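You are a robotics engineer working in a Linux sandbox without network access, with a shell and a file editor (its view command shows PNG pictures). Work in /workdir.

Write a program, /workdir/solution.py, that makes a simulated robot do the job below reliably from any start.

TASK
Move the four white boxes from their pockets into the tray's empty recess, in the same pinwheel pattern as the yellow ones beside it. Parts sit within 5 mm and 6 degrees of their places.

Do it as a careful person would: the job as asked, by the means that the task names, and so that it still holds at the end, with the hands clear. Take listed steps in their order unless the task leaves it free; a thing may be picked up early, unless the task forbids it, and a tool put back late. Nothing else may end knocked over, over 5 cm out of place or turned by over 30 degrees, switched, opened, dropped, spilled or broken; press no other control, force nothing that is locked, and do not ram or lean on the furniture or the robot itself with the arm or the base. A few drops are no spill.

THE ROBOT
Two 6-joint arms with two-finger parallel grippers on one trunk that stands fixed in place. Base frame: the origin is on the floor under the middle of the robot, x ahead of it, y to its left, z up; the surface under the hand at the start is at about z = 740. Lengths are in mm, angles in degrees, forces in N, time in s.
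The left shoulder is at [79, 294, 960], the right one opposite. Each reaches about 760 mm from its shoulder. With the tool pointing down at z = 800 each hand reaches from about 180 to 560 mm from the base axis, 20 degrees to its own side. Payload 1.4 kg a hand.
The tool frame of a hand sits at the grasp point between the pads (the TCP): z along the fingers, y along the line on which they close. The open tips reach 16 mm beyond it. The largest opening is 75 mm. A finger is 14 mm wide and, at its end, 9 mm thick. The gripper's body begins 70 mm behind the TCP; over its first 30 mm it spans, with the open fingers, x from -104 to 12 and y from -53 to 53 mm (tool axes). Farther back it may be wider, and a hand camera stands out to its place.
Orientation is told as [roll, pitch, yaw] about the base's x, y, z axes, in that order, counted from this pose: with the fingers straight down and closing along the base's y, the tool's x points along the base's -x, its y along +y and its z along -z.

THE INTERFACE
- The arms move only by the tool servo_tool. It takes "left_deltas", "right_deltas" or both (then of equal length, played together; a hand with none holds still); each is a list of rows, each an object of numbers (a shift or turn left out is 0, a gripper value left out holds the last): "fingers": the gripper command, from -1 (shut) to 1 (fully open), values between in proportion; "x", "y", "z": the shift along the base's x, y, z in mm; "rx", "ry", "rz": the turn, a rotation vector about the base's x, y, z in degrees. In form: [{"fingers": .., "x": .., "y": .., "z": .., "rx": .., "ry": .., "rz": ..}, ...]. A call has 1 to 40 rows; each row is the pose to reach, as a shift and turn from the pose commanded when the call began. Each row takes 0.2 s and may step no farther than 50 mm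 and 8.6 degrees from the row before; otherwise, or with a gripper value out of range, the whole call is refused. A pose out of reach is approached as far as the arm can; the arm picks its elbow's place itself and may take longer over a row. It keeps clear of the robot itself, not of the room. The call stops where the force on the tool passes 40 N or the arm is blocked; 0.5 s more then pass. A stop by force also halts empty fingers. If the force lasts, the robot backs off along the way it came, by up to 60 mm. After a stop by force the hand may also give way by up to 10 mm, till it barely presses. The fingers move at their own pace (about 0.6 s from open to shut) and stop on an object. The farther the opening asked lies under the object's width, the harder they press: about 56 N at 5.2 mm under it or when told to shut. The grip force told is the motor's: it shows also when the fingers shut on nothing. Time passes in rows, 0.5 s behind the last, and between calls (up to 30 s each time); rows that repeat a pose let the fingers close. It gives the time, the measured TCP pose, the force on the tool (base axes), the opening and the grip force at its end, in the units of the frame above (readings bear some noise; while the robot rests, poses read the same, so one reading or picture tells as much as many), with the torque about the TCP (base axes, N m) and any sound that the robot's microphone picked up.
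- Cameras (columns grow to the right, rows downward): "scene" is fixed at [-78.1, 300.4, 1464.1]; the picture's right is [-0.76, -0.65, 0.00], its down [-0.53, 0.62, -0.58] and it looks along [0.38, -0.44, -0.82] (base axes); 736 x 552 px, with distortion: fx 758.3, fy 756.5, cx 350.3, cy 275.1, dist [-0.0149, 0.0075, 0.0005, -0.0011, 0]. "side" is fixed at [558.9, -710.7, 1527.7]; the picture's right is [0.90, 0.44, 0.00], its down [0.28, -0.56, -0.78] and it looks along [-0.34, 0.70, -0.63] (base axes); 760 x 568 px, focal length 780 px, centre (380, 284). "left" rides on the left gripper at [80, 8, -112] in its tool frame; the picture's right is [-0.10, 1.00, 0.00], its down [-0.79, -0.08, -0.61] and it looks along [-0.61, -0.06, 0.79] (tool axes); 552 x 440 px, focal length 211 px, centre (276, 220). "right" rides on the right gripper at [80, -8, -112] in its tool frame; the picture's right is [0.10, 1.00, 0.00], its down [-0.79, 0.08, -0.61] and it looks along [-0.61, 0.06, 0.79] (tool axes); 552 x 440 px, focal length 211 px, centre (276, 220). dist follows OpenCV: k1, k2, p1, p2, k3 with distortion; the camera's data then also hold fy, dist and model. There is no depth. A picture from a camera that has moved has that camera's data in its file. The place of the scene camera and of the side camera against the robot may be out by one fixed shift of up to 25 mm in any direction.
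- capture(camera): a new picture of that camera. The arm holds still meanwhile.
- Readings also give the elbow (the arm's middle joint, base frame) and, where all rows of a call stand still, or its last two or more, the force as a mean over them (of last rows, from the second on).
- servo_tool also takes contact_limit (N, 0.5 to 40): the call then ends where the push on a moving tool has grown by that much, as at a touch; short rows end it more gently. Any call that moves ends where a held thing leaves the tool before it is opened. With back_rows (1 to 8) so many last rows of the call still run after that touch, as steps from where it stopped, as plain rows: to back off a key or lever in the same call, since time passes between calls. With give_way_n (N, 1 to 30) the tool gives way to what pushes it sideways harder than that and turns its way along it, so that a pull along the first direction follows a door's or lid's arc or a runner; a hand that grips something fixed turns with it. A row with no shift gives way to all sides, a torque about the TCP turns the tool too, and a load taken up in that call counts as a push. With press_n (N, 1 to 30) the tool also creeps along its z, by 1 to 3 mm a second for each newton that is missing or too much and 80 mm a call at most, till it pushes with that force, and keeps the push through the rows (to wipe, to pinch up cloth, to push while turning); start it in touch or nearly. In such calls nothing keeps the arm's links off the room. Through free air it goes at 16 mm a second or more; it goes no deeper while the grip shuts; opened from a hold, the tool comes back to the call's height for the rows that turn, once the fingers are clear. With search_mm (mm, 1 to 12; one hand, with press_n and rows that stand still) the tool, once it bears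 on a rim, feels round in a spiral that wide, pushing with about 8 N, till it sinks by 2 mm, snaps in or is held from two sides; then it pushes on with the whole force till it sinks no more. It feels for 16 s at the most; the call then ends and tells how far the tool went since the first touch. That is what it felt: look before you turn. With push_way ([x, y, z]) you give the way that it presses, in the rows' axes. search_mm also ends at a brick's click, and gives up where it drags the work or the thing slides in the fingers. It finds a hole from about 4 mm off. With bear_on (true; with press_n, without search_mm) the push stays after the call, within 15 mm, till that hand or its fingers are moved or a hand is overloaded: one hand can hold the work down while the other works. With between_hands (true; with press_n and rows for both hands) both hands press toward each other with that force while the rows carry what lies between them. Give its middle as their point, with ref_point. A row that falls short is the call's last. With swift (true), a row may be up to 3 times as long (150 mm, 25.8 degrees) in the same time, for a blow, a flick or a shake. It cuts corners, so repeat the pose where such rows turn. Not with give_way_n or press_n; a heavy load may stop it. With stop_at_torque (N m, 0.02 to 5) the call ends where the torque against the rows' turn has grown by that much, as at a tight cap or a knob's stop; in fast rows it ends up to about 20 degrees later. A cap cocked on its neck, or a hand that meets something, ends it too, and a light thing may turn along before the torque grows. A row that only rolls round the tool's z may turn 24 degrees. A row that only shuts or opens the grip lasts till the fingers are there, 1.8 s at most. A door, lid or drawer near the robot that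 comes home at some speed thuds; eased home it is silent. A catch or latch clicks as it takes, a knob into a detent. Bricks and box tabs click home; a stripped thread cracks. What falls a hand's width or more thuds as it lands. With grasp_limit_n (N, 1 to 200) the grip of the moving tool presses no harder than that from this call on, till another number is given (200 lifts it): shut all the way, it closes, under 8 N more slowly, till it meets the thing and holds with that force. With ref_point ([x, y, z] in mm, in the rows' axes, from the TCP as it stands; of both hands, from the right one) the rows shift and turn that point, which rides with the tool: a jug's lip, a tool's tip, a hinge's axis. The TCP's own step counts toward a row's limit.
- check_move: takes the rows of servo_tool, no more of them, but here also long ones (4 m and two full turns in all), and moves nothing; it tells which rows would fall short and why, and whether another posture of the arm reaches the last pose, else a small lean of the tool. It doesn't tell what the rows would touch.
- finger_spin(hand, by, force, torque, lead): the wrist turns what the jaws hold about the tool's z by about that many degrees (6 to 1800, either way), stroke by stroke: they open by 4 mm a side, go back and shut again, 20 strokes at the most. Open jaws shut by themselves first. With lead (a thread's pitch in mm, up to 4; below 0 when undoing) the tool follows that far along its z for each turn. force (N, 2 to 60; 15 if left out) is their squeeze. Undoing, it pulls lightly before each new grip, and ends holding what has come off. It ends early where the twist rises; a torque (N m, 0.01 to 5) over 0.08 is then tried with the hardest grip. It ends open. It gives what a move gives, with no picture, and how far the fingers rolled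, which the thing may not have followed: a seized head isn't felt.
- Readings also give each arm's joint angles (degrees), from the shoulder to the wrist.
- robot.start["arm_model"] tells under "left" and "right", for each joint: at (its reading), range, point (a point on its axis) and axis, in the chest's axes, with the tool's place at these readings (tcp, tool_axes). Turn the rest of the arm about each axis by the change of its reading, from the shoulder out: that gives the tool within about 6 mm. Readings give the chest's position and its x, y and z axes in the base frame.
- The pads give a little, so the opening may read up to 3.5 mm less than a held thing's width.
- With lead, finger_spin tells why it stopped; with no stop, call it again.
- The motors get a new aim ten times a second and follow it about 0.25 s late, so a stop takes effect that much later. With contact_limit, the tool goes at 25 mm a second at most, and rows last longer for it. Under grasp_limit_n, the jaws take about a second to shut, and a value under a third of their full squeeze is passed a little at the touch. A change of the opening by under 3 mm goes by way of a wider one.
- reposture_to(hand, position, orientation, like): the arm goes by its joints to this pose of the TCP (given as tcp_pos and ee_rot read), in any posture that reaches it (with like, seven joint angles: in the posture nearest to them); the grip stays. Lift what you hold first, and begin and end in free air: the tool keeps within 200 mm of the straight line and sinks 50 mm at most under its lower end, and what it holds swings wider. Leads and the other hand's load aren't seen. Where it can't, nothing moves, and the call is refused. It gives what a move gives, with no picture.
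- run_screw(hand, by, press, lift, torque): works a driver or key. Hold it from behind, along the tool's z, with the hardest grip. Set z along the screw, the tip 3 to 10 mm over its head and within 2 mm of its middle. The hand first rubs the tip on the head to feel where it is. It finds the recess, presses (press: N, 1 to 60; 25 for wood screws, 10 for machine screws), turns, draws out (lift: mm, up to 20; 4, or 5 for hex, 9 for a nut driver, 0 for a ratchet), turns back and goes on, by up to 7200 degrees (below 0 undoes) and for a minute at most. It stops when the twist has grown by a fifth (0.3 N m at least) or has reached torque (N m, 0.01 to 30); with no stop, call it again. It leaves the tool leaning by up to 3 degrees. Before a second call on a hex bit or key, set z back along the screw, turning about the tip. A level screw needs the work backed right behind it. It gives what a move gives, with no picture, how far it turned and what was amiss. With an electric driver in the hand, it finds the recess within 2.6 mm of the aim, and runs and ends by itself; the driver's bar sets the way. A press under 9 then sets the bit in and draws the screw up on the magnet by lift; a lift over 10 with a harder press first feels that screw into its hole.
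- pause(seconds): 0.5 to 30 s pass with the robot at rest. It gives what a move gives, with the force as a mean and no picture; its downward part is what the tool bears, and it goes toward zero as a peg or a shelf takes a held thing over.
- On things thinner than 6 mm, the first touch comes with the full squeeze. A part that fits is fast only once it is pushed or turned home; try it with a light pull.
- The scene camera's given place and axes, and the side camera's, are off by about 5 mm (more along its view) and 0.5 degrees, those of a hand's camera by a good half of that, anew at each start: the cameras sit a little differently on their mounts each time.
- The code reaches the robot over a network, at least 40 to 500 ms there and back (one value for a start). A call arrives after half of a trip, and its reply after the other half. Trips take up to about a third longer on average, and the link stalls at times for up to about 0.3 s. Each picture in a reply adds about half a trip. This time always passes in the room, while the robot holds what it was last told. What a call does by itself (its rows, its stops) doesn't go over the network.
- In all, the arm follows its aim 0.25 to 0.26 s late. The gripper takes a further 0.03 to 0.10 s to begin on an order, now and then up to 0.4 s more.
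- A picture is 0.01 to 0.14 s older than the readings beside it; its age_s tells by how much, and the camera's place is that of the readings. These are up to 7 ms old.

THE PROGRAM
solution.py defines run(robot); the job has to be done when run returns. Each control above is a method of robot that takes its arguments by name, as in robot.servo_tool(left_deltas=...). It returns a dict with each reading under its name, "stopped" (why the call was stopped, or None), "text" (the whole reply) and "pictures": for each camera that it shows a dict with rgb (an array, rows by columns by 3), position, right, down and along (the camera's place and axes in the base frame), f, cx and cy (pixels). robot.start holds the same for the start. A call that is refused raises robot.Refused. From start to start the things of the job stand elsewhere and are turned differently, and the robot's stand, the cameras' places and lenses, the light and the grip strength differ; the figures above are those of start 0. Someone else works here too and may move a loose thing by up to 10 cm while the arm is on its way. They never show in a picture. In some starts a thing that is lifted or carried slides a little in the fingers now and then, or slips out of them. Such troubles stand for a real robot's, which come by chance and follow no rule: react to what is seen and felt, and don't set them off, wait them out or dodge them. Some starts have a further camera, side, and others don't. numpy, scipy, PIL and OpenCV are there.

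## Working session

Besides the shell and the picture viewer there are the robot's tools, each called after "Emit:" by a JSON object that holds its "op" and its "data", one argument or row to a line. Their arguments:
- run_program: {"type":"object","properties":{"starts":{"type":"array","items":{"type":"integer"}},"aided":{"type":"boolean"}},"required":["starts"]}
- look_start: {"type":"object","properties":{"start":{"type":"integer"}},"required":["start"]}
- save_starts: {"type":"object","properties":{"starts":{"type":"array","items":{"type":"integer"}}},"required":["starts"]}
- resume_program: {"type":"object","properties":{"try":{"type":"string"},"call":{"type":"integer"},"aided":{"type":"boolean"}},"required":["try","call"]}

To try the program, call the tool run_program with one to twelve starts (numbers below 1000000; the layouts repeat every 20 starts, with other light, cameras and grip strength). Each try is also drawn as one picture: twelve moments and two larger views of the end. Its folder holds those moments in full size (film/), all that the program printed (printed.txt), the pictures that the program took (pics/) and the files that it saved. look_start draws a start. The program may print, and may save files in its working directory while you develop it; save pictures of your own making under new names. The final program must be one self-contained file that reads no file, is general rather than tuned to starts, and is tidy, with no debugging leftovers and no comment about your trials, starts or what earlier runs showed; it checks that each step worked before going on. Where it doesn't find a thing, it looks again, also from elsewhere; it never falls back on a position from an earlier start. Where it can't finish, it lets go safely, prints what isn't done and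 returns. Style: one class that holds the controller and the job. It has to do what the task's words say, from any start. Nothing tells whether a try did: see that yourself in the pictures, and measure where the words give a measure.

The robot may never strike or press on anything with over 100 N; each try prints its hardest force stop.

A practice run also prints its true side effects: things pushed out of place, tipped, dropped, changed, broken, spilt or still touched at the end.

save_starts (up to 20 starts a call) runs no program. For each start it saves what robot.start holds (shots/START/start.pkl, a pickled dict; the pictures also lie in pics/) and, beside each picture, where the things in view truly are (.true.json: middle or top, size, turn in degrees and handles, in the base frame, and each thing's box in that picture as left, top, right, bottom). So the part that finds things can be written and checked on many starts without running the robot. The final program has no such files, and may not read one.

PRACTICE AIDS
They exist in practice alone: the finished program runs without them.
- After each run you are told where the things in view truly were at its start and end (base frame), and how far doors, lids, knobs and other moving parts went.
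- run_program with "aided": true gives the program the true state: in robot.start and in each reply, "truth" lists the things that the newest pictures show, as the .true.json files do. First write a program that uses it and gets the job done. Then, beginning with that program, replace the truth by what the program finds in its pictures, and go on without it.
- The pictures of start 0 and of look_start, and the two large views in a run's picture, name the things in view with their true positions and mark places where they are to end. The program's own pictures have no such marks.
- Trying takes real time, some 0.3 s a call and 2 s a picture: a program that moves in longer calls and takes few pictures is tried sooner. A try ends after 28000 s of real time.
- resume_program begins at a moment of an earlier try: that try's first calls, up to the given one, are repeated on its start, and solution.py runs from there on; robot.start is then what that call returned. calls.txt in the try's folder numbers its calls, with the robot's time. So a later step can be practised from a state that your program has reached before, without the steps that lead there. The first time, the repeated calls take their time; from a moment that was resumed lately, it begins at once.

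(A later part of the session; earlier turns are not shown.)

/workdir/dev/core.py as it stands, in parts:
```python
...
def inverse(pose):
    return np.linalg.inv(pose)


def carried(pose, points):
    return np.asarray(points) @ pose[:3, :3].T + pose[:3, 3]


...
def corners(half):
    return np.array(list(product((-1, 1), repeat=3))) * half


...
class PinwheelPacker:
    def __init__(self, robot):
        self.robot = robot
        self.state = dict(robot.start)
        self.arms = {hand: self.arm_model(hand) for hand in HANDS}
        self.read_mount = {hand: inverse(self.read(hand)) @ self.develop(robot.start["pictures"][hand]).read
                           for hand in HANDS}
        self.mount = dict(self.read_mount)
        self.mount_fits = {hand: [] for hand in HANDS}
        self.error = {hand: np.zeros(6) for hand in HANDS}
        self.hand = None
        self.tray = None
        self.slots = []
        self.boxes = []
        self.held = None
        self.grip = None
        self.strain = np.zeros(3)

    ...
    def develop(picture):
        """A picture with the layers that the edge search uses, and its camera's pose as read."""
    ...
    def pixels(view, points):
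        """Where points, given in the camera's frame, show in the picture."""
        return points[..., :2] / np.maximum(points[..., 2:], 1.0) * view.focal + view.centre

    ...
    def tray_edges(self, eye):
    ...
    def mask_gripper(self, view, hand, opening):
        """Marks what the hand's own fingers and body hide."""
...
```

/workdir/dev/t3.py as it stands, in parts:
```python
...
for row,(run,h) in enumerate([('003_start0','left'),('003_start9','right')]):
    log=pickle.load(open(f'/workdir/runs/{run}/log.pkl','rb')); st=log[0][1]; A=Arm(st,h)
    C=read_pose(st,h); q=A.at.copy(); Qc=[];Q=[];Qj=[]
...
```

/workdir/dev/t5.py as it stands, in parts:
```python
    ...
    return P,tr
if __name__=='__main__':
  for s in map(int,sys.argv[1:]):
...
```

View /workdir/start0/pics/000_scene.png

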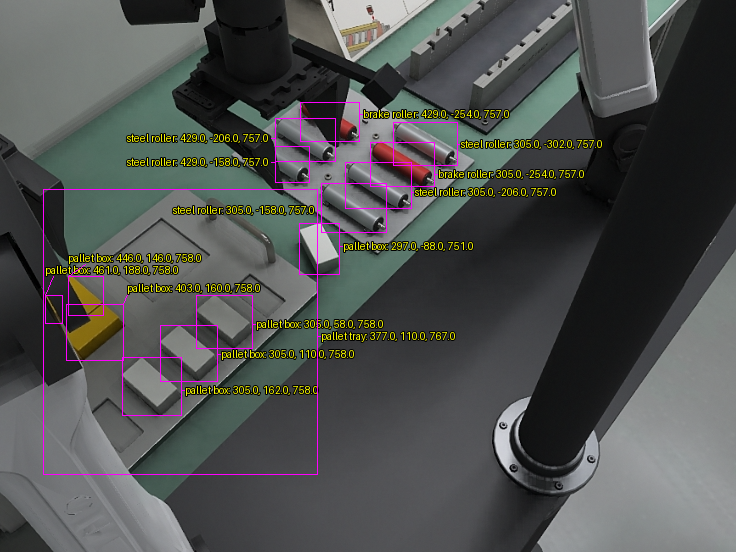

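Emit:
{"op": "run_program", "data": {
  "starts": [0],
  "aided": true
}}

```text
start 0: the program ran to its end; ended at 261 s after 171 calls; force stops 0; side effects: pl white4 is still touched; picture: runs/004_start0/film.png
truly, at the start (base frame, mm): pallet box middle [305.0, 162.0, 758.0], turned -90.0 degrees; pallet box middle [305.0, 110.0, 758.0], turned -90.0 degrees; pallet box middle [305.0, 58.0, 758.0], turned -90.0 degrees; pallet box middle [297.0, -88.0, 751.0], turned -116.0 degrees; steel roller middle [305.0, -158.0, 757.0], turned -90.0 degrees; pallet box middle [418.0, 203.0, 758.0], turned 90.0 degrees; pallet box middle [403.0, 160.0, 758.0], turned -180.0 degrees; pallet box middle [461.0, 188.0, 758.0], turned 0.0 degrees; steel roller middle [305.0, -206.0, 757.0], turned -90.0 degrees; pallet box middle [446.0, 146.0, 758.0], turned -90.0 degrees; pallet tray middle [377.0, 110.0, 767.0], turned -90.0 degrees; steel roller middle [429.0, -158.0, 757.0], turned -90.0 degrees; brake roller middle [305.0, -254.0, 757.0], turned -90.0 degrees; steel roller middle [429.0, -206.0, 757.0], turned -90.0 degrees; steel roller middle [305.0, -302.0, 757.0], turned -90.0 degrees; brake roller middle [429.0, -254.0, 757.0], turned -90.0 degrees
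truly, at the end (base frame, mm): pallet box middle [421.0, 74.0, 758.0], turned -93.0 degrees; pallet box middle [305.0, 110.0, 758.0], turned -90.0 degrees; pallet box middle [405.0, 32.0, 758.0], turned 1.0 degrees; pallet box middle [269.0, 344.0, 944.0], turned 1.0 degrees; steel roller middle [305.0, -302.0, 757.0], turned -90.0 degrees; brake roller middle [305.0, -254.0, 757.0], turned -90.0 degrees; steel roller middle [305.0, -206.0, 757.0], turned -90.0 degrees; pallet box middle [418.0, 203.0, 758.0], turned 90.0 degrees; brake roller middle [429.0, -254.0, 757.0], turned -90.0 degrees; steel roller middle [305.0, -158.0, 757.0], turned -90.0 degrees; pallet box middle [403.0, 160.0, 758.0], turned -180.0 degrees; steel roller middle [429.0, -206.0, 757.0], turned -90.0 degrees; pallet box middle [461.0, 188.0, 758.0], turned 0.0 degrees; pallet box middle [446.0, 146.0, 758.0], turned -90.0 degrees; pallet tray middle [377.0, 110.0, 767.0], turned -90.0 degrees; steel roller middle [429.0, -158.0, 757.0], turned -90.0 degrees
the box does not go into its place
```

```bash
cd /workdir/runs/004_start0; cut -c1-170 trace.txt | head -150
```

```text
  1   mv r 16 [  -0.1 -305.0   24.3   -0.0    0.3   -0.3] -> [ -92.1 -462.8  240.5   -0.4   -0.3    1.9] F [-0.4  0.2 -0.6] op 75.1  t 6.0
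  1 SURVEY
  2   mv l 10 [ -59.9 -135.1  -67.6   -0.1    0.2   -2.2] -> [-100.2  -37.0  171.6    0.2    0.3    0.0] F [-0.9  0.4 -0.3] op 74.9  t 8.9
  3   look 0.68 264 tool [-99.7 -29.6 172.2   0.3   1.3   0.2] err [0.8 7.4 0.6 0.1 1.0 0.1]
  3  boxes [-71.4 -52.0  17.8   0.0   0.1   0.1] [-71.5   0.3  17.9  -0.1   0.1   0.2] [-71.7  52.5  18.0   0.1  -0.0   0.2] [ -79.3 -199.1   10.8   -0.1    0.3  154.9] m
  3 PLAN
  3  plan left box [-71.4 -52.0  17.8   0.0   0.1   0.1] slot [ 26.2 -78.5  18.0   0.0   0.0  90.0] grip [  0.0   4.2  15.3   0.0 -15.0 -90.0] 56.0 0.0 8.2s
  3 PICK
  4   mv l 18 [  27.6  -19.3 -101.1  -13.5  -12.1  -89.5] -> [-71.5 -50.2  70.2  -1.2 -16.2 -89.5] F [-0.6  0.1 -0.4] op 74.9  t 25.8
  5   look 0.79 140 tool [-73.8 -51.4  68.7  -1.8 -15.7 -89.9] err [-1.5  6.2 -0.9  0.7  1.6 -0.3]
  6   mv l 3 [0 0 0 0 0 0] -> [-73.8 -51.3  68.5  -1.8 -15.7 -89.9] F [0.2 0.1 0.4] op 74.9  t 28.2
  7   look 0.79 140 tool [-73.8 -51.4  68.6  -1.8 -15.7 -89.9] err [-1.5  6.2 -0.8  0.7  1.6 -0.3]
  7     box [-72.8 -53.4  17.5   0.4   0.1   0.1] 0.82 66 true [-72 -52  18] -90.0 0
  8   mv l 4 [  1.0   2.1 -15.8   0.6  -1.8   0.5] -> [-71.6 -50.0  54.4  -0.1 -15.3 -90.0] F [0.2 0.1 0.0] op 74.9  t 30.8
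  9   look 0.88 142 tool [-70.5 -49.0  53.9  -0.0 -15.5 -89.7] err [-0.3  7.2 -1.3  0.5  1.6 -0.1]
  9     box [-72.7 -53.5  17.3  -0.0  -0.1  -0.4] 0.84 67 true [-72 -52  18] -90.0 0
 10   look 0.88 142 tool [-70.6 -48.9  54.0  -0.0 -15.5 -89.7] err [-0.4  7.2 -1.2  0.5  1.6 -0.1]
 10     box [-72.8 -53.6  17.2  -0.4  -0.2  -0.4] 0.84 67 true [-72 -52  18] -90.0 0
 11   mv l 5 [ -2.2  -0.4 -21.5   0.5  -0.1  -0.7] -> [-72.6 -49.9  32.2   0.1 -15.1 -90.1] F [ 0.5 -0.3  0.4] op 74.9  t 34.9
 12   look 0.87 112 tool [-72.5 -49.7  32.3   0.1 -15.1 -90.1] err [-0.3  7.5 -1.1  0.5  1.5 -0.1]
 12     box [-72.3 -52.8  17.6  -0.3   0.3   0.2] 0.89 71 true [-72 -52  18] -90.0 0
 13   mv l 3 [0 0 0 0 0 0] -> [-72.6 -49.2  32.2   0.2 -15.0 -90.3] F [-0.3  0.3  1.1] op 54.8  t 37.5
 14   look 0.86 106 tool [-72.6 -49.3  32.3   0.2 -14.9 -90.4] err [-0.3  7.3 -1.0  0.6  1.5 -0.1]
 14     box [-72.9 -52.8  17.6  -0.6   0.2  -0.1] 0.96 45 true [-73 -52  19] -90.0 0
 15   mv l 5 [ 0.0  0.0 20.0  0.0  0.0  0.0] -> [-75.5 -46.1  46.5  -0.6 -14.1 -90.2] F [ 0.2  0.3 -0.5] op 54.8  t 40.0
 15 PLACE
 16   mv l 18 [ 99.7 -33.5  24.2   0.5  -1.0  90.1] -> [ 24.8 -79.2  75.6   3.2 -13.5  -1.4] F [0.0 0.2 0.2] op 54.8  t 44.6
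 17   look 0.82 131 tool [ 22.5 -84.8  75.3   2.2 -13.8  -1.4] err [-2.8  1.8 -1.3 -0.4  1.2 -0.4]
 17     held [ 26.7 -85.0  60.8   0.2  -1.8  89.3] 0.73 53 true [ 26 -85  61] -1.0 3
 18   mv l 4 [  2.4   9.3 -14.9  -1.8  -0.2   0.7] -> [ 25.2 -75.2  57.1   0.8 -14.1  -0.3] F [-1.7  1.4 -0.5] op 54.8  t 46.9
 19   look 0.80 127 tool [ 25.7 -75.4  56.9   0.7 -14.0  -0.3] err [-2.3  1.6 -1.5 -0.4  1.3 -0.3]
 19     held [ 30.0 -76.0  42.6   0.2  -0.3  90.1] 0.71 52 true [ 29 -76  43] 0.0 1
 20   mv l 4 [ -1.3   0.1 -13.6  -0.3  -0.1  -0.1] -> [ 26.1 -76.3  47.9   0.3 -14.5  -0.2] F [ 0.8 -0.2 -0.4] op 54.8  t 49.3
 21   look 0.82 133 tool [ 26.4 -76.1  48.1   0.4 -14.6  -0.1] err [-1.9  1.8 -1.3 -0.4  1.2 -0.3]
 21     held [ 31.1 -76.7  33.9  -1.3  -0.1  90.1] 0.70 51 true [ 30 -76  34] 0.0 1
 22   mv l 4 [  0.3   0.2 -17.3  -0.0   1.3  -0.1] -> [ 24.6 -74.3  32.8   0.5 -13.4  -0.1] F [-0.7  0.9  3.8] op 54.8  t 51.7
 23   look 0.85 136 tool [ 24.6 -74.7  33.0   0.5 -13.4  -0.2] err [-2.0  1.3 -1.1 -0.3  1.3 -0.3]
 23     held [ 28.9 -75.3  18.5  -0.0  -0.3  90.0] 0.96 47 true [ 28 -75  19] 0.0 2
 23 RELEASE
 24   mv l 2 [-0.5  0.6  0.0  0.0  0.0 -0.0] -> [ 25.6 -75.4  32.6  -0.0 -13.3   0.0] F [-0.3 -0.3  0.5] op 54.8  t 53.6
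 25   mv l 3 [0 0 0 0 0 0] -> [ 26.2 -75.8  32.8  -0.1 -13.5   0.0] F [-0.6  0.3  0.0] op 65.6  t 55.1
 26   mv l 6 [ 0.0  0.0 30.0 -0.0  0.0  0.0] -> [ 25.3 -74.0  55.1   0.2 -13.1   0.0] F [ 0.3  0.0 -1.0] op 65.6  t 57.1
 27   look 0.85 148 tool [ 25.2 -73.9  54.7   0.2 -13.1   0.0] err [-2.0  1.4 -1.5 -0.3  1.2 -0.3]
 27     box [ 30.3 -76.1  17.7  -1.1  -0.2  90.9] 0.95 76 true [ 29 -76  18] 0.0 0
 27 SURVEY
 27  boxes [ 30.3 -76.1  17.7  -1.1  -0.2  90.9] [-71.5   0.3  17.9  -0.1   0.1   0.2] [-71.7  52.5  18.0   0.1  -0.0   0.2] [ -79.3 -199.1   10.8   -0.1    0.3  154.9] m
 27 PLAN
 27  plan left box [ 30.3 -76.1  17.7  -1.1  -0.2  90.9] slot [ 26.2 -78.5  18.0   0.0   0.0  90.0] grip [  4.2  -0.0  15.3   0.0 -15.0 180.0] 28.0 0.0 7.9s
 27 PICK
 28   mv l 17 [  5.0   1.8  16.2  -1.7  -1.3 -89.1] -> [ 30.9 -73.5  76.3  -0.7 -16.6 -88.8] F [-0.4  0.8  0.2] op 65.6  t 70.1
 29   look 0.85 158 tool [ 30.8 -73.5  76.8  -1.4 -15.8 -88.8] err [-2.1  1.4 -1.0  0.5  1.9 -0.5]
 30   mv l 3 [0 0 0 0 0 0] -> [ 30.8 -73.2  76.8  -1.5 -16.0 -89.2] F [-1.2  1.3  0.0] op 44.7  t 72.5
 31   look 0.90 166 tool [ 30.9 -72.9  76.7  -1.5 -16.0 -89.1] err [-2.0  1.7 -1.1  0.5  2.0 -0.4]
 31     box [ 28.9 -76.9  17.8  -1.3   0.2  91.9] 0.89 65 true [ 29 -76  18] 0.0 0
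 32   mv l 5 [ -2.1   0.3 -23.7   1.0  -1.5   1.4] -> [ 29.8 -71.7  54.6  -0.0 -15.2 -88.3] F [0.1 0.1 0.3] op 44.7  t 75.1
 33   look 0.84 154 tool [ 30.6 -70.0  54.9   0.1 -15.3 -88.1] err [-1.1  3.4 -0.8  0.4  1.8 -0.2]
 33     box [ 29.3 -77.1  18.0  -1.0   0.6  90.3] 0.95 76 true [ 29 -76  18] 0.0 0
 34   mv l 2 [-1.4 -2.8 -1.7  0.3  0.1 -1.7] -> [ 28.5 -72.0  50.5  -0.2 -14.9 -89.2] F [-0.9  1.0 -1.2] op 44.7  t 77.1
 35   look 0.82 147 tool [ 27.9 -72.4  50.6  -0.1 -14.8 -89.2] err [-1.7  3.0 -0.7  0.5  1.7 -0.2]
 35     box [ 29.2 -76.9  18.1  -0.5   0.7  90.5] 0.78 62 true [ 29 -76  18] 0.0 0
 36   look 0.82 147 tool [ 27.9 -72.3  50.5  -0.0 -14.8 -89.2] err [-1.7  3.2 -0.8  0.5  1.7 -0.1]
 36     box [ 29.0 -76.9  18.3  -0.3   0.7  90.5] 0.84 67 true [ 29 -76  18] 0.0 0
 37   mv l 4 [  1.1  -0.5 -17.0  -0.2  -0.0  -0.3] -> [ 28.9 -73.3  36.6  -0.0 -14.6 -89.5] F [-0.3  0.6  0.4] op 44.7  t 80.2
 38   look 0.80 143 tool [ 28.8 -73.4  36.8  -0.0 -14.6 -89.5] err [-1.7  3.1 -0.6  0.5  1.6 -0.1]
 38     box [ 28.8 -76.7  18.6   0.0   1.0  90.2] 0.86 69 true [ 29 -76  18] 0.0 0
 39   mv l 2 [-0.1  0.8 -2.9 -0.4 -0.0 -0.3] -> [ 29.7 -73.3  33.1   0.2 -15.2 -89.9] F [0.5 0.4 0.3] op 44.7  t 82.2
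 40   look 0.80 142 tool [ 29.0 -74.7  33.1   0.1 -15.3 -90.0] err [-2.5  1.8 -0.6  0.5  1.7 -0.3]
 40     box [ 28.8 -76.8  18.6   0.3   1.0  90.3] 0.88 70 true [ 29 -76  18] 0.0 0
 41   mv l 2 [-0.2  2.1  0.8  0.3  0.1  0.3] -> [ 28.7 -74.2  33.0   0.1 -15.1 -90.0] F [-0.5 -0.7  0.4] op 44.7  t 84.2
 42   look 0.81 143 tool [ 28.6 -74.3  33.0   0.2 -15.1 -90.1] err [-2.6  1.7 -0.6  0.5  1.7 -0.4]
 42     box [ 28.7 -76.7  18.7   0.2   0.9  90.4] 0.86 69 true [ 29 -76  18] 0.0 0
 43   mv l 2 [0.2 1.7 0.9 0.1 0.1 0.4] -> [ 29.1 -73.3  33.1   0.1 -15.1 -89.8] F [0.6 0.0 0.5] op 44.7  t 86.3
 44   look 0.77 140 tool [ 29.2 -73.1  32.9   0.0 -15.1 -89.7] err [-2.6  1.9 -0.8  0.5  1.7 -0.3]
 44     box [ 28.7 -76.4  18.8   0.4   1.0  90.3] 0.80 64 true [ 29 -76  18] 0.0 0
 45   mv l 3 [0 0 0 0 0 0] -> [ 28.7 -72.8  32.9  -0.1 -15.0 -89.5] F [ 0.0 -0.6 -0.1] op 26.7  t 88.7
 46   look 0.77 141 tool [ 29.0 -72.6  32.9  -0.2 -15.0 -89.6] err [-2.2  2.1 -0.8  0.5  1.8 -0.4]
 46     box [ 28.0 -76.2  18.8   0.4   1.0  90.3] 0.88 35 true [ 28 -75  19] 1.0 0
 47   mv l 5 [ 0.0  0.0 20.0  0.0  0.0  0.0] -> [ 25.0 -69.5  45.7  -1.0 -14.5 -89.5] F [-0.8  0.1 -0.7] op 26.7  t 91.3
 47 PLACE
 48   mv l 5 [ 4.6 -3.4 24.4  0.5 -1.2 -0.2] -> [ 33.6 -74.7  79.7   0.8 -14.7 -90.0] F [0.6 0.1 0.5] op 26.7  t 93.1
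 49   look 0.88 163 tool [ 35.0 -73.9  79.4   0.6 -14.7 -89.8] err [-0.8  2.8 -1.1  0.5  2.0 -0.3]
 49     held [ 34.2 -78.8  64.9  -0.4  -0.1  90.2] 0.96 52 true [ 34 -76  65] 1.0 1
 50   mv l 5 [ -5.2   3.1 -18.9  -0.1   0.4  -0.2] -> [ 29.4 -70.1  59.3   0.2 -14.5 -89.7] F [ 0.6  0.5 -0.2] op 26.7  t 95.7
 51   look 0.84 155 tool [ 29.1 -70.0  59.4   0.4 -14.5 -89.7] err [-1.2  2.9 -1.0  0.5  1.8 -0.2]
 51     held [ 28.2 -74.9  44.7  -0.3  -0.3  90.2] 0.94 51 true [ 28 -72  45] 1.0 1
 52   mv l 4 [  0.6  -1.1 -15.7  -0.3   0.3  -0.2] -> [ 29.2 -70.4  42.7  -0.0 -14.5 -89.9] F [ 0.2  0.3 -0.1] op 26.7  t 98.0
 53   look 0.77 143 tool [ 28.6 -70.7  42.9   0.0 -14.5 -89.9] err [-1.7  2.7 -0.8  0.5  1.8 -0.2]
 53     held [ 27.7 -75.9  27.7   0.1  -1.0  89.9] 0.87 48 true [ 28 -73  29] 0.0 1
 54   mv l 3 [  0.5   0.3 -11.3  -1.0  -0.1   0.1] -> [ 29.8 -71.6  32.9   0.1 -15.5 -89.7] F [0.9 0.2 2.0] op 26.7  t 100.1
 55   look 0.78 144 tool [ 29.4 -72.1  32.7   0.1 -15.5 -89.9] err [-2.1  2.1 -1.0  0.5  1.8 -0.4]
 55     held [ 28.6 -77.3  17.8  -0.0   1.8  90.0] 0.87 34 true [ 29 -75  19] 0.0 1
 55 RELEASE
 56   mv l 2 [ 0.1 -0.5  0.0  0.0  0.0  0.0] -> [ 29.4 -72.1  32.8   0.1 -15.5 -89.9] F [ 0.7 -0.1  1.3] op 26.7  t 102.1
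 57   mv l 3 [0 0 0 0 0 0] -> [ 29.1 -72.5  32.7   0.1 -15.5 -90.0] F [-0.8  0.0 -0.1] op 38.1  t 103.7
 58   mv l 6 [ 0.0  0.0 30.0  0.0 -0.0 -0.0] -> [ 27.5 -71.0  55.3  -0.2 -15.4 -90.0] F [-0.3  0.2 -0.2] op 38.1  t 105.8
 59   look 0.83 154 tool [ 27.4 -70.7  55.2  -0.2 -15.3 -89.9] err [-2.2  2.4 -1.1  0.6  1.8 -0.3]
 59     box [ 28.8 -77.5  17.0   0.4   1.4  90.1] 0.90 72 true [ 29 -75  18] 0.0 0
 59 SURVEY
 59  boxes [ 28.8 -77.5  17.0   0.4   1.4  90.1] [-71.5   0.3  17.9  -0.1   0.1   0.2] [-71.7  52.5  18.0   0.1  -0.0   0.2] [ -79.3 -199.1   10.8   -0.1    0.3  154.9] m
 59 PLAN
 59  plan left box [-71.7  52.5  18.0   0.1  -0.0   0.2] slot [ 40.8 -35.5  18.0   0.0   0.0   0.0] grip [  0.0   4.2  15.3   0.0 -15.0 -90.0] 56.0 0.0 6.3s
 59 PICK
 60   mv l 10 [-94.1 131.2  16.1   0.3  -0.2   0.2] -> [-69.1  54.6  75.9  -0.2 -15.1 -89.9] F [-0.4 -0.7 -0.1] op 38.1  t 115.7
 61   look 0.66 168 tool [-65.3  56.8  75.1  -0.2 -15.7 -89.6] err [ 1.7  4.4 -1.9 -0.1  1.8 -0.0]
 62   mv l 3 [0 0 0 0 0 0] -> [-65.8  57.0  74.7  -0.0 -15.8 -89.6] F [-0.2 -0.2 -0.9] op 72.7  t 118.1
 63   look 0.75 197 tool [-65.8  56.8  75.8   0.1 -16.0 -89.7] err [ 1.7  4.2 -0.8 -0.2  1.8 -0.1]
 63     box [-72.6  51.0  17.6   0.3  -0.1   0.8] 0.82 66 true [-72  52  18] -90.0 0
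 64   mv l 5 [ -6.9  -1.3 -22.9   1.0   0.0   0.5] -> [-71.2  56.1  55.9   0.4 -15.7 -89.3] F [0.5 0.4 0.4] op 72.7  t 121.0
 65   look 0.77 155 tool [-70.3  57.1  55.7   0.3 -15.8 -88.9] err [ 2.6  5.3 -1.0 -0.4  1.9  0.2]
 65     box [-72.6  50.2  17.4  -0.0   0.2   0.3] 0.95 76 true [-72  52  18] -90.0 0
 66   mv l 2 [-2.4 -2.6 -3.0  0.8  0.3 -0.8] -> [-74.1  54.9  51.5  -0.1 -15.0 -89.5] F [0.8 1.2 0.3] op 72.7  t 123.4
 67   look 0.81 145 tool [-74.3  55.1  51.8  -0.1 -14.9 -89.5] err [ 2.5  5.5 -0.7 -0.4  1.8  0.2]
 67     box [-72.7  50.0  17.0  -0.3   0.5   0.2] 0.90 72 true [-72  52  18] -90.0 0
 68   look 0.81 144 tool [-74.3  55.1  51.9  -0.1 -15.0 -89.5] err [ 2.5  5.5 -0.6 -0.4  1.8  0.2]
 68     box [-72.8  49.6  16.6  -0.6   0.6   0.3] 0.85 68 true [-72  52  18] -90.0 0
 69   mv l 5 [  1.4  -1.4 -20.0  -0.0  -0.1  -0.2] -> [-72.7  52.5  33.1   0.3 -14.8 -89.9] F [-0.2  0.5  0.0] op 72.7  t 127.4
 70   look 0.79 106 tool [-72.3  52.4  33.1   0.2 -15.0 -89.8] err [ 2.9  5.4 -0.6 -0.6  2.0  0.3]
 70     box [-72.3  50.0  17.3  -1.9   0.8  -0.5] 0.84 66 true [-72  52  18] -90.0 0
 71   mv l 2 [ 0.1  1.7 -0.5 -0.0  0.2 -0.7] -> [-72.3  53.7  31.8  -0.0 -14.8 -90.3] F [-0.2  0.0  0.0] op 72.7  t 129.6
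 72   look 0.77 103 tool [-72.8  52.8  31.7  -0.1 -14.9 -90.5] err [ 2.4  4.5 -0.7 -0.6  2.1  0.1]
 72     box [-72.2  50.1  17.6  -2.2   0.9  -0.3] 0.81 65 true [-72  52  18] -90.0 0
 73   mv l 3 [0 0 0 0 0 0] -> [-72.6  52.3  32.1  -0.1 -15.1 -90.6] F [-0.4  0.0  0.7] op 54.5  t 132.8
 74   look 0.74 97 tool [-72.4  53.0  32.5  -0.1 -15.1 -90.5] err [ 2.6  5.1 -0.3 -0.7  2.1  0.2]
 74     box [-73.0  50.0  17.6  -2.4   0.7  -0.4] 0.98 48 true [-73  52  19] -90.0 0
 75   mv l 5 [ 0.0  0.0 20.0  0.0 -0.0 -0.0] -> [-75.7  54.9  48.3  -0.7 -14.8 -90.3] F [-1.7  0.6 -1.2] op 54.5  t 135.3
 75 PLACE
 76   mv l 10 [115.9 -89.0  22.7   2.1  -1.4   0.4] -> [ 44.3 -27.4  74.1   0.5 -13.0 -90.4] F [-0.2 -0.3 -0.2] op 54.5  t 138.3
 77   look 0.73 164 tool [ 42.0 -29.5  73.9   0.7 -12.2 -90.7] err [ 0.3  3.1 -0.5  0.1  1.8 -0.1]
 77     held [ 41.6 -32.3  58.9   0.5  -0.1  -0.4] 0.72 54 true [ 41 -31  60] -90.0 2
 78   mv l 4 [  1.6   0.6 -13.0  -0.5   0.1   0.4] -> [ 45.4 -31.4  62.4   1.3 -12.6 -90.5] F [ 0.5 -0.6 -0.5] op 54.5  t 140.7
 79   look 0.73 152 tool [ 45.1 -32.3  62.1   1.2 -12.6 -90.5] err [-0.1  2.2 -0.8  0.2  1.9 -0.1]
 79     held [ 44.6 -35.1  47.6   1.0  -0.7  -0.2] 0.78 57 true [ 44 -33  48] -89.0 2
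 80   mv l 2 [-1.1  3.7 -1.7 -1.0  0.8  0.2] -> [ 43.2 -30.0  60.1   0.3 -13.3 -90.2] F [ 0.3 -0.2 -0.7] op 54.5  t 142.7
 81   look 0.71 150 tool [ 42.5 -31.3  60.3   0.4 -13.3 -90.4] err [-0.9  0.9 -0.6  0.2  1.9 -0.3]
 81     held [ 41.7 -34.3  45.4   1.3   0.1  -0.4] 0.90 66 true [ 41 -32  46] -90.0 1
 82   mv l 2 [ 1.6  2.9  0.6 -1.3 -0.0  0.4] -> [ 43.5 -26.6  57.3   0.1 -14.1 -89.7] F [-0.1 -0.6 -1.0] op 54.5  t 144.7
 83   look 0.73 156 tool [ 43.7 -26.3  57.2  -0.0 -14.1 -89.6] err [-0.6  1.3 -0.7  0.2  2.0 -0.2]
 83     held [ 42.9 -30.0  41.9   1.1   0.4   0.3] 0.92 67 true [ 43 -28  43] -89.0 0
 84   mv l 2 [ 0.2 -1.4  4.0 -1.1 -0.4 -0.3] -> [ 42.8 -27.2  59.4  -0.0 -15.2 -90.0] F [-0.5 -0.8 -0.9] op 54.5  t 146.7
 85   look 0.73 154 tool [ 42.6 -27.6  59.5  -0.1 -15.2 -90.0] err [-0.7  0.9 -0.6  0.2  2.0 -0.3]
 85     held [ 41.7 -31.7  43.9   0.2   0.5  -0.1] 0.96 70 true [ 42 -29  45] -89.0 1
 86   mv l 4 [  1.4  -0.0 -15.0  -0.3  -0.4   0.1] -> [ 46.2 -28.5  50.4   1.0 -15.9 -90.3] F [-0.1  0.6 -0.2] op 54.5  t 149.2
 87   look 0.73 149 tool [ 46.3 -28.6  50.2   1.1 -16.0 -90.3] err [-0.6  0.7 -0.8  0.2  1.9 -0.3]
 87     held [ 45.8 -33.4  34.4  -3.2  -0.6  -0.1] 0.85 63 true [ 45 -30  37] -89.0 2
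 88   mv l 3 [-2.6 -5.4 -5.2  3.2  0.4  0.1] -> [ 43.8 -32.8  43.0   0.4 -13.4 -89.9] F [-0.4  0.7 -0.1] op 54.5  t 151.4
 89   look 0.70 131 tool [ 44.8 -31.1  43.0   0.3 -13.3 -89.5] err [ 0.4  2.4 -0.8  0.3  2.0  0.0]
 89     held [ 44.3 -35.3  26.6  -1.3   0.2   0.5] 0.85 63 true [ 44 -32  29] -89.0 1
 90   mv l 2 [-1.2 -3.1  0.1  1.3 -0.3 -0.5] -> [ 44.4 -33.2  43.0   0.6 -11.7 -90.1] F [ 0.1  0.3 -0.3] op 54.5  t 153.4
 91   look 0.70 128 tool [ 44.5 -32.9  43.0   0.8 -11.7 -90.1] err [ 0.5  2.7 -0.8  0.3  1.9  0.0]
 91     held [ 43.8 -38.1  26.0  -0.1  -0.2   0.1] 0.87 65 true [ 43 -34  29] -89.0 3
```

View /workdir/runs/004_start0/film.png

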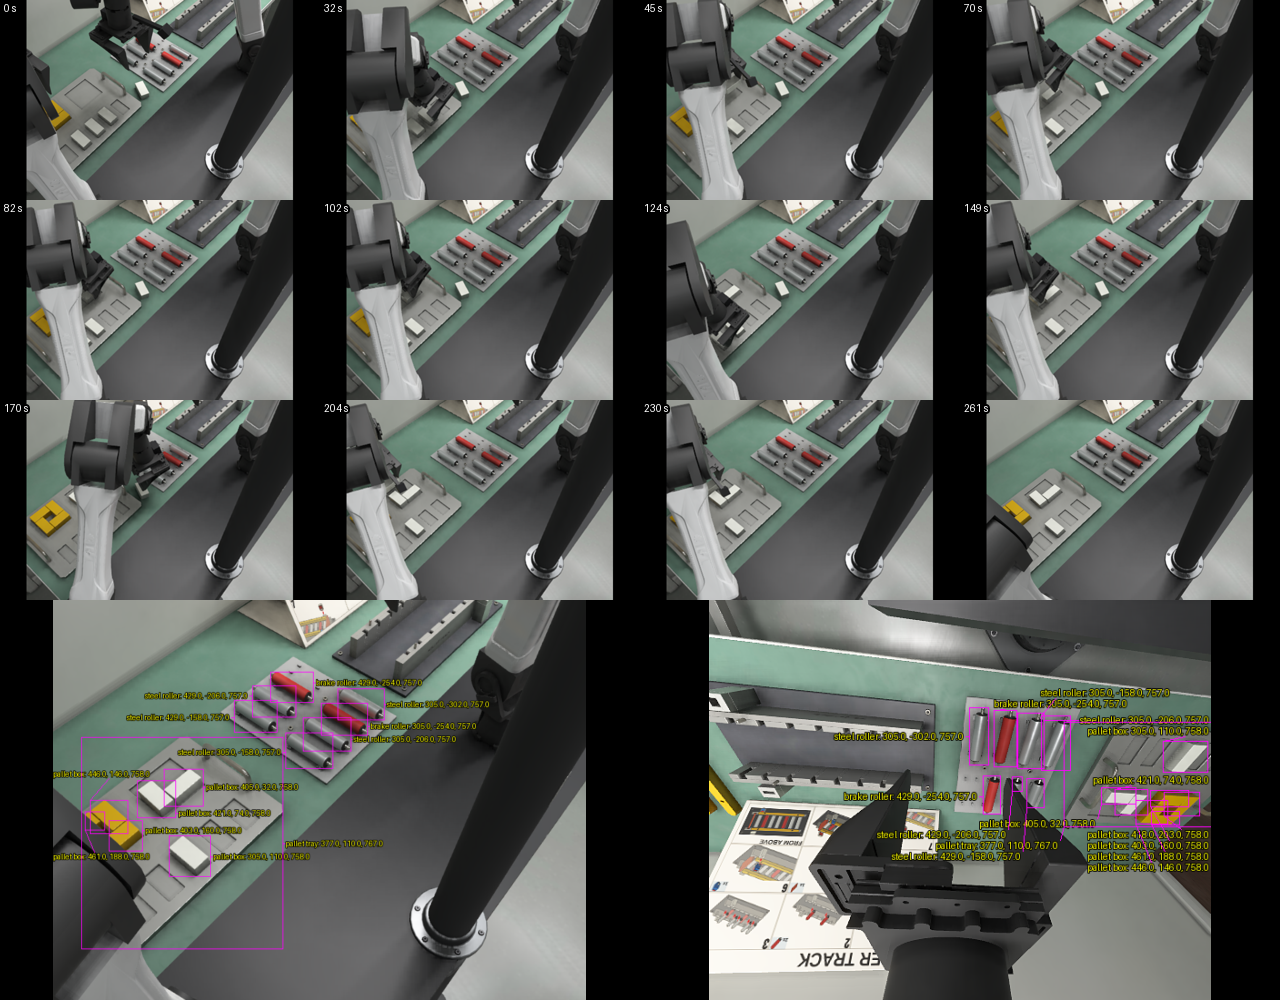

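```bash
cd /workdir/runs/004_start0; cut -c1-150 trace.txt | tail -n +151 | grep -v ' look ' | head -90
```

```text
 92   mv l 3 [ 0.1 -0.0 -9.5  0.1  0.2 -0.1] -> [ 44.4 -34.2  35.0   0.8 -11.6 -90.3] F [ 0.6 -0.7 -0.5] op 54.5  t 155.5
 93     held [ 43.5 -38.1  18.0   0.6  -0.0  -0.1] 0.96 46 true [ 43 -35  21] -89.0 3
 93 RELEASE
 94   mv l 2 [2.6 0.1 0.0 0.0 0.0 0.0] -> [ 44.4 -33.6  33.5   0.4 -11.5 -90.2] F [-0.9  0.4 -0.5] op 54.5  t 157.4
 95   mv l 3 [0 0 0 0 0 0] -> [ 46.2 -34.2  33.8   0.5 -11.5 -90.2] F [-0.3 -0.3  0.2] op 65.6  t 159.1
 96   mv l 6 [ 0.0  0.0 30.0 -0.0  0.0  0.0] -> [ 44.5 -33.4  58.6   0.1 -11.3 -90.1] F [ 0.2 -0.3 -0.4] op 65.6  t 161.2
 97     box [ 43.3 -36.9  16.4  -1.6  -0.4   1.2] 0.88 60 true [ 43 -35  18] -89.0 0
 97 SURVEY
 97  boxes [ 28.8 -77.5  17.0   0.4   1.4  90.1] [-71.5   0.3  17.9  -0.1   0.1   0.2] [ 43.3 -36.9  16.4  -1.6  -0.4   1.2] [ -79.3 -199.1   10.8   -
 97 PLAN
 97  plan left box [ -79.3 -199.1   10.8   -0.1    0.3  154.9] slot [ 83.8 -50.0  18.0   0.0   0.0 -90.0] grip [ -0.0  -4.2  15.3   0.0 -15.0  90.0] 5
 97 PICK
 98   mv l 14 [-127.4 -156.2    5.7   -3.4    1.2  -25.0] -> [ -73.7 -197.6   73.3    0.8  -15.9 -115.3] F [0.3 0.8 0.4] op 65.6  t 170.3
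100   mv l 3 [0 0 0 0 0 0] -> [ -79.8 -191.5   73.5    1.7  -12.7 -116.7] F [-0.2  0.2 -0.9] op 72.8  t 172.6
101     box [ -81.5 -199.5   11.2   -1.8    0.7  153.0] 0.94 79 true [ -80 -198   11] -116.0 0
102   mv l 6 [  1.2  -4.0 -27.6  -1.4   3.9  -0.8] -> [ -81.7 -193.8   43.7   -0.3  -14.9 -116.9] F [-0.4  1.2  0.4] op 72.8  t 175.5
103     box [ -81.3 -199.2   12.0   -1.5    1.4  152.9] 0.87 73 true [ -80 -198   11] -116.0 0
104     box [ -81.1 -198.7   12.5   -1.4    1.9  153.5] 0.90 76 true [ -80 -198   11] -116.0 0
105   mv l 4 [  2.3  -1.2 -15.9   0.2  -0.8   0.9] -> [ -78.0 -197.5   29.9    0.2  -15.5 -117.0] F [0.5 0.3 0.7] op 72.8  t 179.0
106     box [ -80.7 -198.7   12.0   -1.0    2.2  153.7] 0.84 67 true [ -80 -198   11] -116.0 0
107   mv l 2 [-2.1  2.5 -2.2  0.7  0.2 -0.0] -> [ -77.0 -195.0   26.0    0.3  -15.1 -115.8] F [ 1.2 -1.1 -0.3] op 72.8  t 181.2
108     box [ -80.7 -199.4   12.5   -0.9    2.5  153.2] 0.83 68 true [ -80 -198   11] -116.0 0
109   mv l 2 [-3.2 -1.5  0.1  0.1  1.5 -1.0] -> [ -80.1 -194.5   26.4   -0.4  -14.6 -116.3] F [-0.3  0.2  0.4] op 72.8  t 183.5
110     box [ -80.1 -199.6   13.6   -1.0    2.7  152.3] 0.86 71 true [ -80 -198   11] -116.0 0
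111   mv l 2 [ 1.3 -1.6  1.6 -0.4  1.0 -1.7] -> [ -78.7 -196.3   29.6    0.0  -14.8 -118.0] F [-1.8  1.5 -0.6] op 72.8  t 185.6
112     box [ -79.6 -199.2   14.4   -1.0    2.5  152.6] 0.88 74 true [ -80 -198   11] -116.0 0
113   mv l 2 [ 1.9  1.3 -0.4  0.1 -0.4  0.9] -> [ -78.4 -195.9   29.4   -0.3  -15.3 -117.8] F [0.0 0.0 0.0] op 72.8  t 187.8
114     box [ -79.2 -198.8   14.5   -0.8    2.7  153.1] 0.92 77 true [ -80 -198   11] -116.0 0
115   mv l 3 [0 0 0 0 0 0] -> [ -78.8 -195.6   28.8   -1.0  -15.9 -117.2] F [0.1 1.0 0.1] op 55.5  t 190.4
116     box [ -78.7 -197.2   14.3   -0.8    2.6  154.0] 0.75 40 true [ -82 -196   11] -115.0 0
117   mv l 5 [ 0.0  0.0 20.0 -0.0  0.0 -0.0] -> [ -80.5 -193.5   39.8   -2.7  -15.7 -117.5] F [ 1.0 -0.5 -1.0] op 55.5  t 192.8
117 PLACE
118   mv l 24 [173.8 133.1  29.1  -2.5   1.5 115.9] -> [ 88.5 -57.1  77.5  -2.1 -20.7  -2.1] F [ 0.0 -0.1  0.8] op 54.7  t 198.7
119     held [ 88.9 -67.6  65.6   2.1   1.0 -87.7] 0.56 41 true [ 96 -69  61] -1.0 4
120   mv l 6 [  1.2  15.4 -19.5  -1.0   2.1  -2.3] -> [ 87.2 -52.8  58.8  -4.2 -18.0  -0.8] F [ 0.1 -0.6 -0.3] op 54.7  t 201.6
121     held [ 89.1 -50.7  47.0  -0.4   0.2 -89.3] 0.88 64 true [ 97 -53  42] -3.0 5
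122   mv l 2 [-0.2 -1.8 -1.0 -0.2 -0.4 -0.7] -> [ 88.7 -52.9  56.7  -4.3 -17.9  -0.9] F [0.4 0.3 0.0] op 54.7  t 203.5
123     held [ 88.6 -50.7  44.7  -1.3  -0.2 -89.3] 0.84 62 true [ 97 -53  39] -3.0 5
124   mv l 2 [ 0.2 -1.8  1.3  0.2 -1.4 -0.7] -> [ 86.4 -51.5  51.8  -4.1 -18.1  -1.6] F [ 0.6 -0.1  0.0] op 54.7  t 205.5
125     held [ 87.2 -49.2  39.0  -0.3  -0.2 -89.7] 0.73 49 true [ 96 -51  33] -4.0 5
126   mv l 3 [ 1.7 -3.4  7.0  0.2 -0.3 -0.3] -> [ 88.9 -52.9  56.4  -4.3 -18.3  -1.7] F [ 0.1  0.3 -1.8] op 54.7  t 207.6
127     held [ 87.6 -52.5  44.9  -0.9  -0.3 -89.8] 0.95 69 true [ 97 -54  39] -4.0 5
128   mv l 4 [  1.3  -0.1 -15.9   0.2  -0.9  -0.2] -> [ 93.6 -56.1  51.0  -3.9 -20.4  -2.3] F [ 0.0 -0.5  0.2] op 54.7  t 209.9
129     held [ 94.9 -54.6  39.0   2.0  -0.5 -90.4] 0.85 61 true [102 -57  34] -5.0 4
130   mv l 3 [-5.3  2.2  7.0  0.6  2.0  0.4] -> [ 88.4 -52.6  52.9  -3.4 -18.1  -2.2] F [ 0.5 -0.2 -0.7] op 54.7  t 212.1
131     held [ 88.8 -51.9  40.9  -2.2   0.8 -90.1] 0.74 53 true [ 96 -54  35] -4.0 4
132   mv l 2 [-0.2 -0.5  5.0 -0.8 -2.1  0.1] -> [ 85.8 -53.6  54.7  -3.5 -19.5  -2.3] F [ 0.8  0.0 -0.4] op 54.7  t 214.0
133     held [ 88.2 -51.5  41.8  -1.2   0.3 -90.3] 0.89 64 true [ 95 -53  37] -4.0 4
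134   mv l 4 [  0.6  -1.0 -12.9  -0.3  -1.2   0.3] -> [ 87.2 -53.4  43.7  -4.4 -21.0  -1.7] F [-1.2  0.6 -0.2] op 54.7  t 216.3
135     held [ 90.3 -52.2  31.2   0.3  -0.9 -90.2] 0.78 46 true [ 96 -54  27] -4.0 5
136   mv l 3 [-9.0 -0.2 -2.2  0.9  0.2  0.2] -> [ 80.0 -53.5  40.3  -3.9 -20.6  -1.6] F [ 1.2 -0.4 -0.6] op 54.7  t 218.4
137     held [ 81.8 -52.1  27.9  -0.3   0.0 -89.9] 0.80 44 true [ 88 -54  24] -4.0 4
138   mv l 3 [ -0.1   0.0 -11.4  -0.0  -0.3  -0.1] -> [ 80.2 -53.1  38.9  -3.5 -20.9  -1.8] F [-0.8 -0.3  4.0] op 54.7  t 220.6
139     held [ 82.1 -52.5  27.4  -0.1   0.4 -90.1] 0.80 44 true [ 89 -54  23] -4.0 4
140   mv l 3 [ -0.4   0.1 -10.9  -0.4  -0.1   0.1] -> [ 81.6 -53.4  38.3  -3.7 -21.4  -1.7] F [-2.6  0.8  8.7] op 54.7  t 222.7
141     held [ 82.8 -52.6  27.3   0.4   0.2 -90.0] 0.82 45 true [ 89 -55  23] -4.0 4
142   mv l 3 [ -1.0   0.1 -10.8  -0.2   0.4  -0.0] -> [ 82.0 -54.0  38.6  -3.7 -21.9  -1.7] F [-4.1  1.4 12.3] op 54.7  t 224.9
143     held [ 84.2 -53.1  27.2   1.0   0.1 -89.9] 0.78 43 true [ 91 -55  23] -4.0 4
144   mv l 5 [ 5.2  0.4 18.8 -0.1  1.0 -0.1] -> [ 84.5 -55.5  40.8  -4.8 -21.2  -1.6] F [-2.0  1.1  2.5] op 54.7  t 227.3
145     held [ 85.5 -55.6  28.2   0.1  -0.8 -90.4] 0.75 43 true [ 92 -58  24] -4.0 5
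146   mv l 5 [ 3.8  2.7 17.8  0.8  0.1  0.4] -> [ 84.8 -53.3  46.2  -4.0 -19.7  -1.7] F [-1.3  0.4 -0.8] op 54.7  t 229.8
147     held [ 85.2 -52.7  34.8   1.0   0.1 -89.9] 0.63 37 true [ 93 -55  30] -4.0 4
148   mv l 3 [ 4.1  0.0 11.2 -0.0  1.0 -0.1] -> [ 88.2 -52.9  56.7  -3.6 -19.0  -1.7] F [-0.5 -1.1  0.1] op 54.7  t 232.0
149     held [ 89.2 -51.7  45.4  -1.6   0.5 -89.6] 0.88 63 true [ 96 -54  40] -4.0 4
150   mv l 2 [-0.5 -0.6  0.5 -0.6 -1.6 -0.4] -> [ 87.2 -52.7  55.1  -3.6 -19.9  -1.9] F [ 1.0 -1.1 -1.3] op 54.7  t 233.8
151     held [ 88.5 -51.3  42.2  -1.4   0.1 -89.7] 0.97 70 true [ 96 -53  37] -4.0 4
152   mv l 2 [ 0.3 -1.2  3.8 -0.2 -1.4 -0.3] -> [ 87.7 -53.0  58.4  -3.7 -21.2  -2.0] F [ 0.5  0.3 -1.1] op 54.7  t 235.8
153     held [ 89.3 -50.9  46.3  -0.3  -0.3 -90.0] 0.94 68 true [ 97 -53  41] -4.0 4
154   mv l 2 [-0.3 -1.7 -0.4  0.3 -0.3 -0.0] -> [ 88.3 -54.3  58.4  -3.5 -21.8  -2.1] F [-0.2 -0.4 -0.2] op 54.7  t 237.8
155     held [ 87.8 -53.9  48.2   0.3   0.6 -89.6] 0.92 65 true [ 98 -55  41] -4.0 4
156   mv l 5 [  1.5   1.5 -19.2  -0.6   0.3  -0.4] -> [ 89.6 -56.5  46.3  -3.7 -22.6  -2.4] F [-1.1  0.8  0.1] op 54.7  t 240.4
157     held [ 91.2 -55.7  34.3   0.2  -1.3 -91.0] 0.68 42 true [100 -57  29] -5.0 5
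158   mv l 3 [-9.8  3.3 -5.3  1.3  0.1  1.0] -> [ 84.9 -53.4  40.6  -3.9 -22.4  -1.5] F [0.5 0.1 2.0] op 54.7  t 242.6
159     held [ 87.8 -50.1  28.4   0.7  -0.7 -89.6] 0.76 42 true [ 95 -52  24] -4.0 5
160   mv l 3 [-6.5 -2.3 -0.0  0.7  0.7 -0.4] -> [ 83.1 -52.6  39.4  -3.5 -22.0  -2.0] F [1.1 0.2 0.0] op 54.7  t 244.7
161     held [ 84.4 -50.8  27.9   0.6   0.2 -90.0] 0.82 45 true [ 92 -53  23] -4.0 4
162   mv l 2 [-3.1 -1.5  0.0 -0.1  0.6 -0.0] -> [ 80.8 -53.1  38.8  -3.3 -21.7  -2.0] F [-0.2  0.2  1.6] op 54.7  t 246.6
163     held [ 82.0 -51.8  27.5   0.6   0.4 -89.9] 0.75 41 true [ 89 -54  23] -4.0 4
164   mv l 3 [ -0.1  -0.1 -11.0  -0.4   0.6  -0.1] -> [ 80.9 -53.0  38.0  -3.2 -21.8  -2.0] F [-0.4  0.3  3.6] op 54.7  t 248.7
165     held [ 82.0 -51.7  27.5   0.4   0.4 -90.1] 0.80 44 true [ 89 -54  23] -4.0 4
166   mv l 3 [ -0.1  -0.3 -11.0  -0.4   0.5   0.1] -> [ 81.8 -53.2  37.9  -3.3 -21.8  -2.1] F [-2.2  0.9  7.9] op 54.7  t 250.9
167     held [ 82.3 -52.0  27.5   0.5   0.5 -90.2] 0.80 44 true [ 89 -54  23] -4.0 4
168   mv l 3 [ -0.5   0.1 -11.0  -0.4   0.5   0.2] -> [ 82.3 -53.6  38.1  -3.3 -22.0  -2.1] F [-3.1  1.9 13.6] op 54.7  t 253.1
169     held [ 82.8 -52.2  27.7   0.5   0.4 -90.3] 0.80 44 true [ 90 -55  23] -4.0 4
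170   mv l 5 [ 6.4 -0.5 18.4 -0.4  0.5  0.3] -> [ 84.6 -54.8  40.4  -4.4 -20.4  -1.6] F [-2.2  1.0  6.5] op 54.7  t 255.6
171   mv l 20 [-190.5  299.3  199.6    5.1   20.2    4.6] -> [-121.9  233.7  221.0   -0.9    1.8    2.4] F [ 0.5  0.2 -0.7] op 54.7  t 260.7
```

```bash
cd /workdir/dev; cat > ov.py <<'E'
"""overlay: python3 ov.py run call call ... -> /tmp/ov.png"""
import pickle,sys
from core import *
np.set_printoptions(precision=2,suppress=True,linewidth=220)
def load(run):
    log=pickle.load(open(f'/workdir/runs/{run}/log.pkl','rb'))
    P=PinwheelPacker(SimpleNamespace(start=log[0][2])); return P,log
def view_of(P,log,i):
    r=log[i][2]; d=r['dbg']; h=d['hand']; P.hand=h; P.mount[h]=d['mount']; P.tray=d['base']
    v=P.develop(r['pictures'][h]); P.mask_gripper(v,h,d['opening']); v.tray=d['tray']; return v
def wire(P,v,im,pose,half,col,k):
    c=corners(half); u=P.pixels(v,carried(pose,c))
    for a in range(8):
        for b in (1,2,4):
            if not a&b: cv2.line(im,*[tuple((((u[j]+.5)*k-.5)*16).astype(int).tolist()) for j in (a,a|b)],col,1,cv2.LINE_AA,4)
def truth(log,i):
    t0=[t for t in log[0][2]['truth'] if t['name']=='pallet tray'][0]['centre']
    return [(np.array(t['centre'])-[t0[0],t0[1],740],t) for t in log[i][2].get('truth',[]) if t['name']=='pallet box']
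if __name__=='__main__':
    P,log=load(sys.argv[1]); ims=[]; args=sys.argv[2:]; k=3; raw='raw' in args; full='full' in args
    for i in [int(a) for a in args if a.isdigit()]:
        v=view_of(P,log,i); r=log[i][2]
        if full: k=1 if len(args)>5 else 2
        im=cv2.resize(r['pictures'][P.hand]['rgb'][...,::-1],None,fx=k,fy=k,interpolation=cv2.INTER_CUBIC)
        if not raw:
            for (pose,sh,n),half,held in r.get('fits',[])[-(12 if full else 3):]: wire(P,v,im,v.tray@pose,half,(0,0,255),k)
            for u in P.pixels(v,carried(v.tray,P.tray_edges(inverse(v.tray)[:3,3])[:,:3])):
                if abs(u).max()<2000: cv2.circle(im,tuple((((u+.5)*k-.5)*16).astype(int).tolist()),14,(255,0,0),-1,cv2.LINE_AA,4)
        if not full: im=im[130*k:290*k,170*k:380*k]
        im=im.copy(); cv2.putText(im,str(i),(5,20),0,.7,(0,255,255),2); ims.append(im)
    if len(ims)%2 and len(ims)>1: ims.append(ims[0]*0)
    cv2.imwrite('/tmp/ov.png',ims[0] if len(ims)==1 else np.vstack([np.hstack(ims[j:j+2]) for j in range(0,len(ims),2)]))
E
python3 ov.py 004_start0 12 23 53 114 121 139 raw
```

```text
(no output)
```

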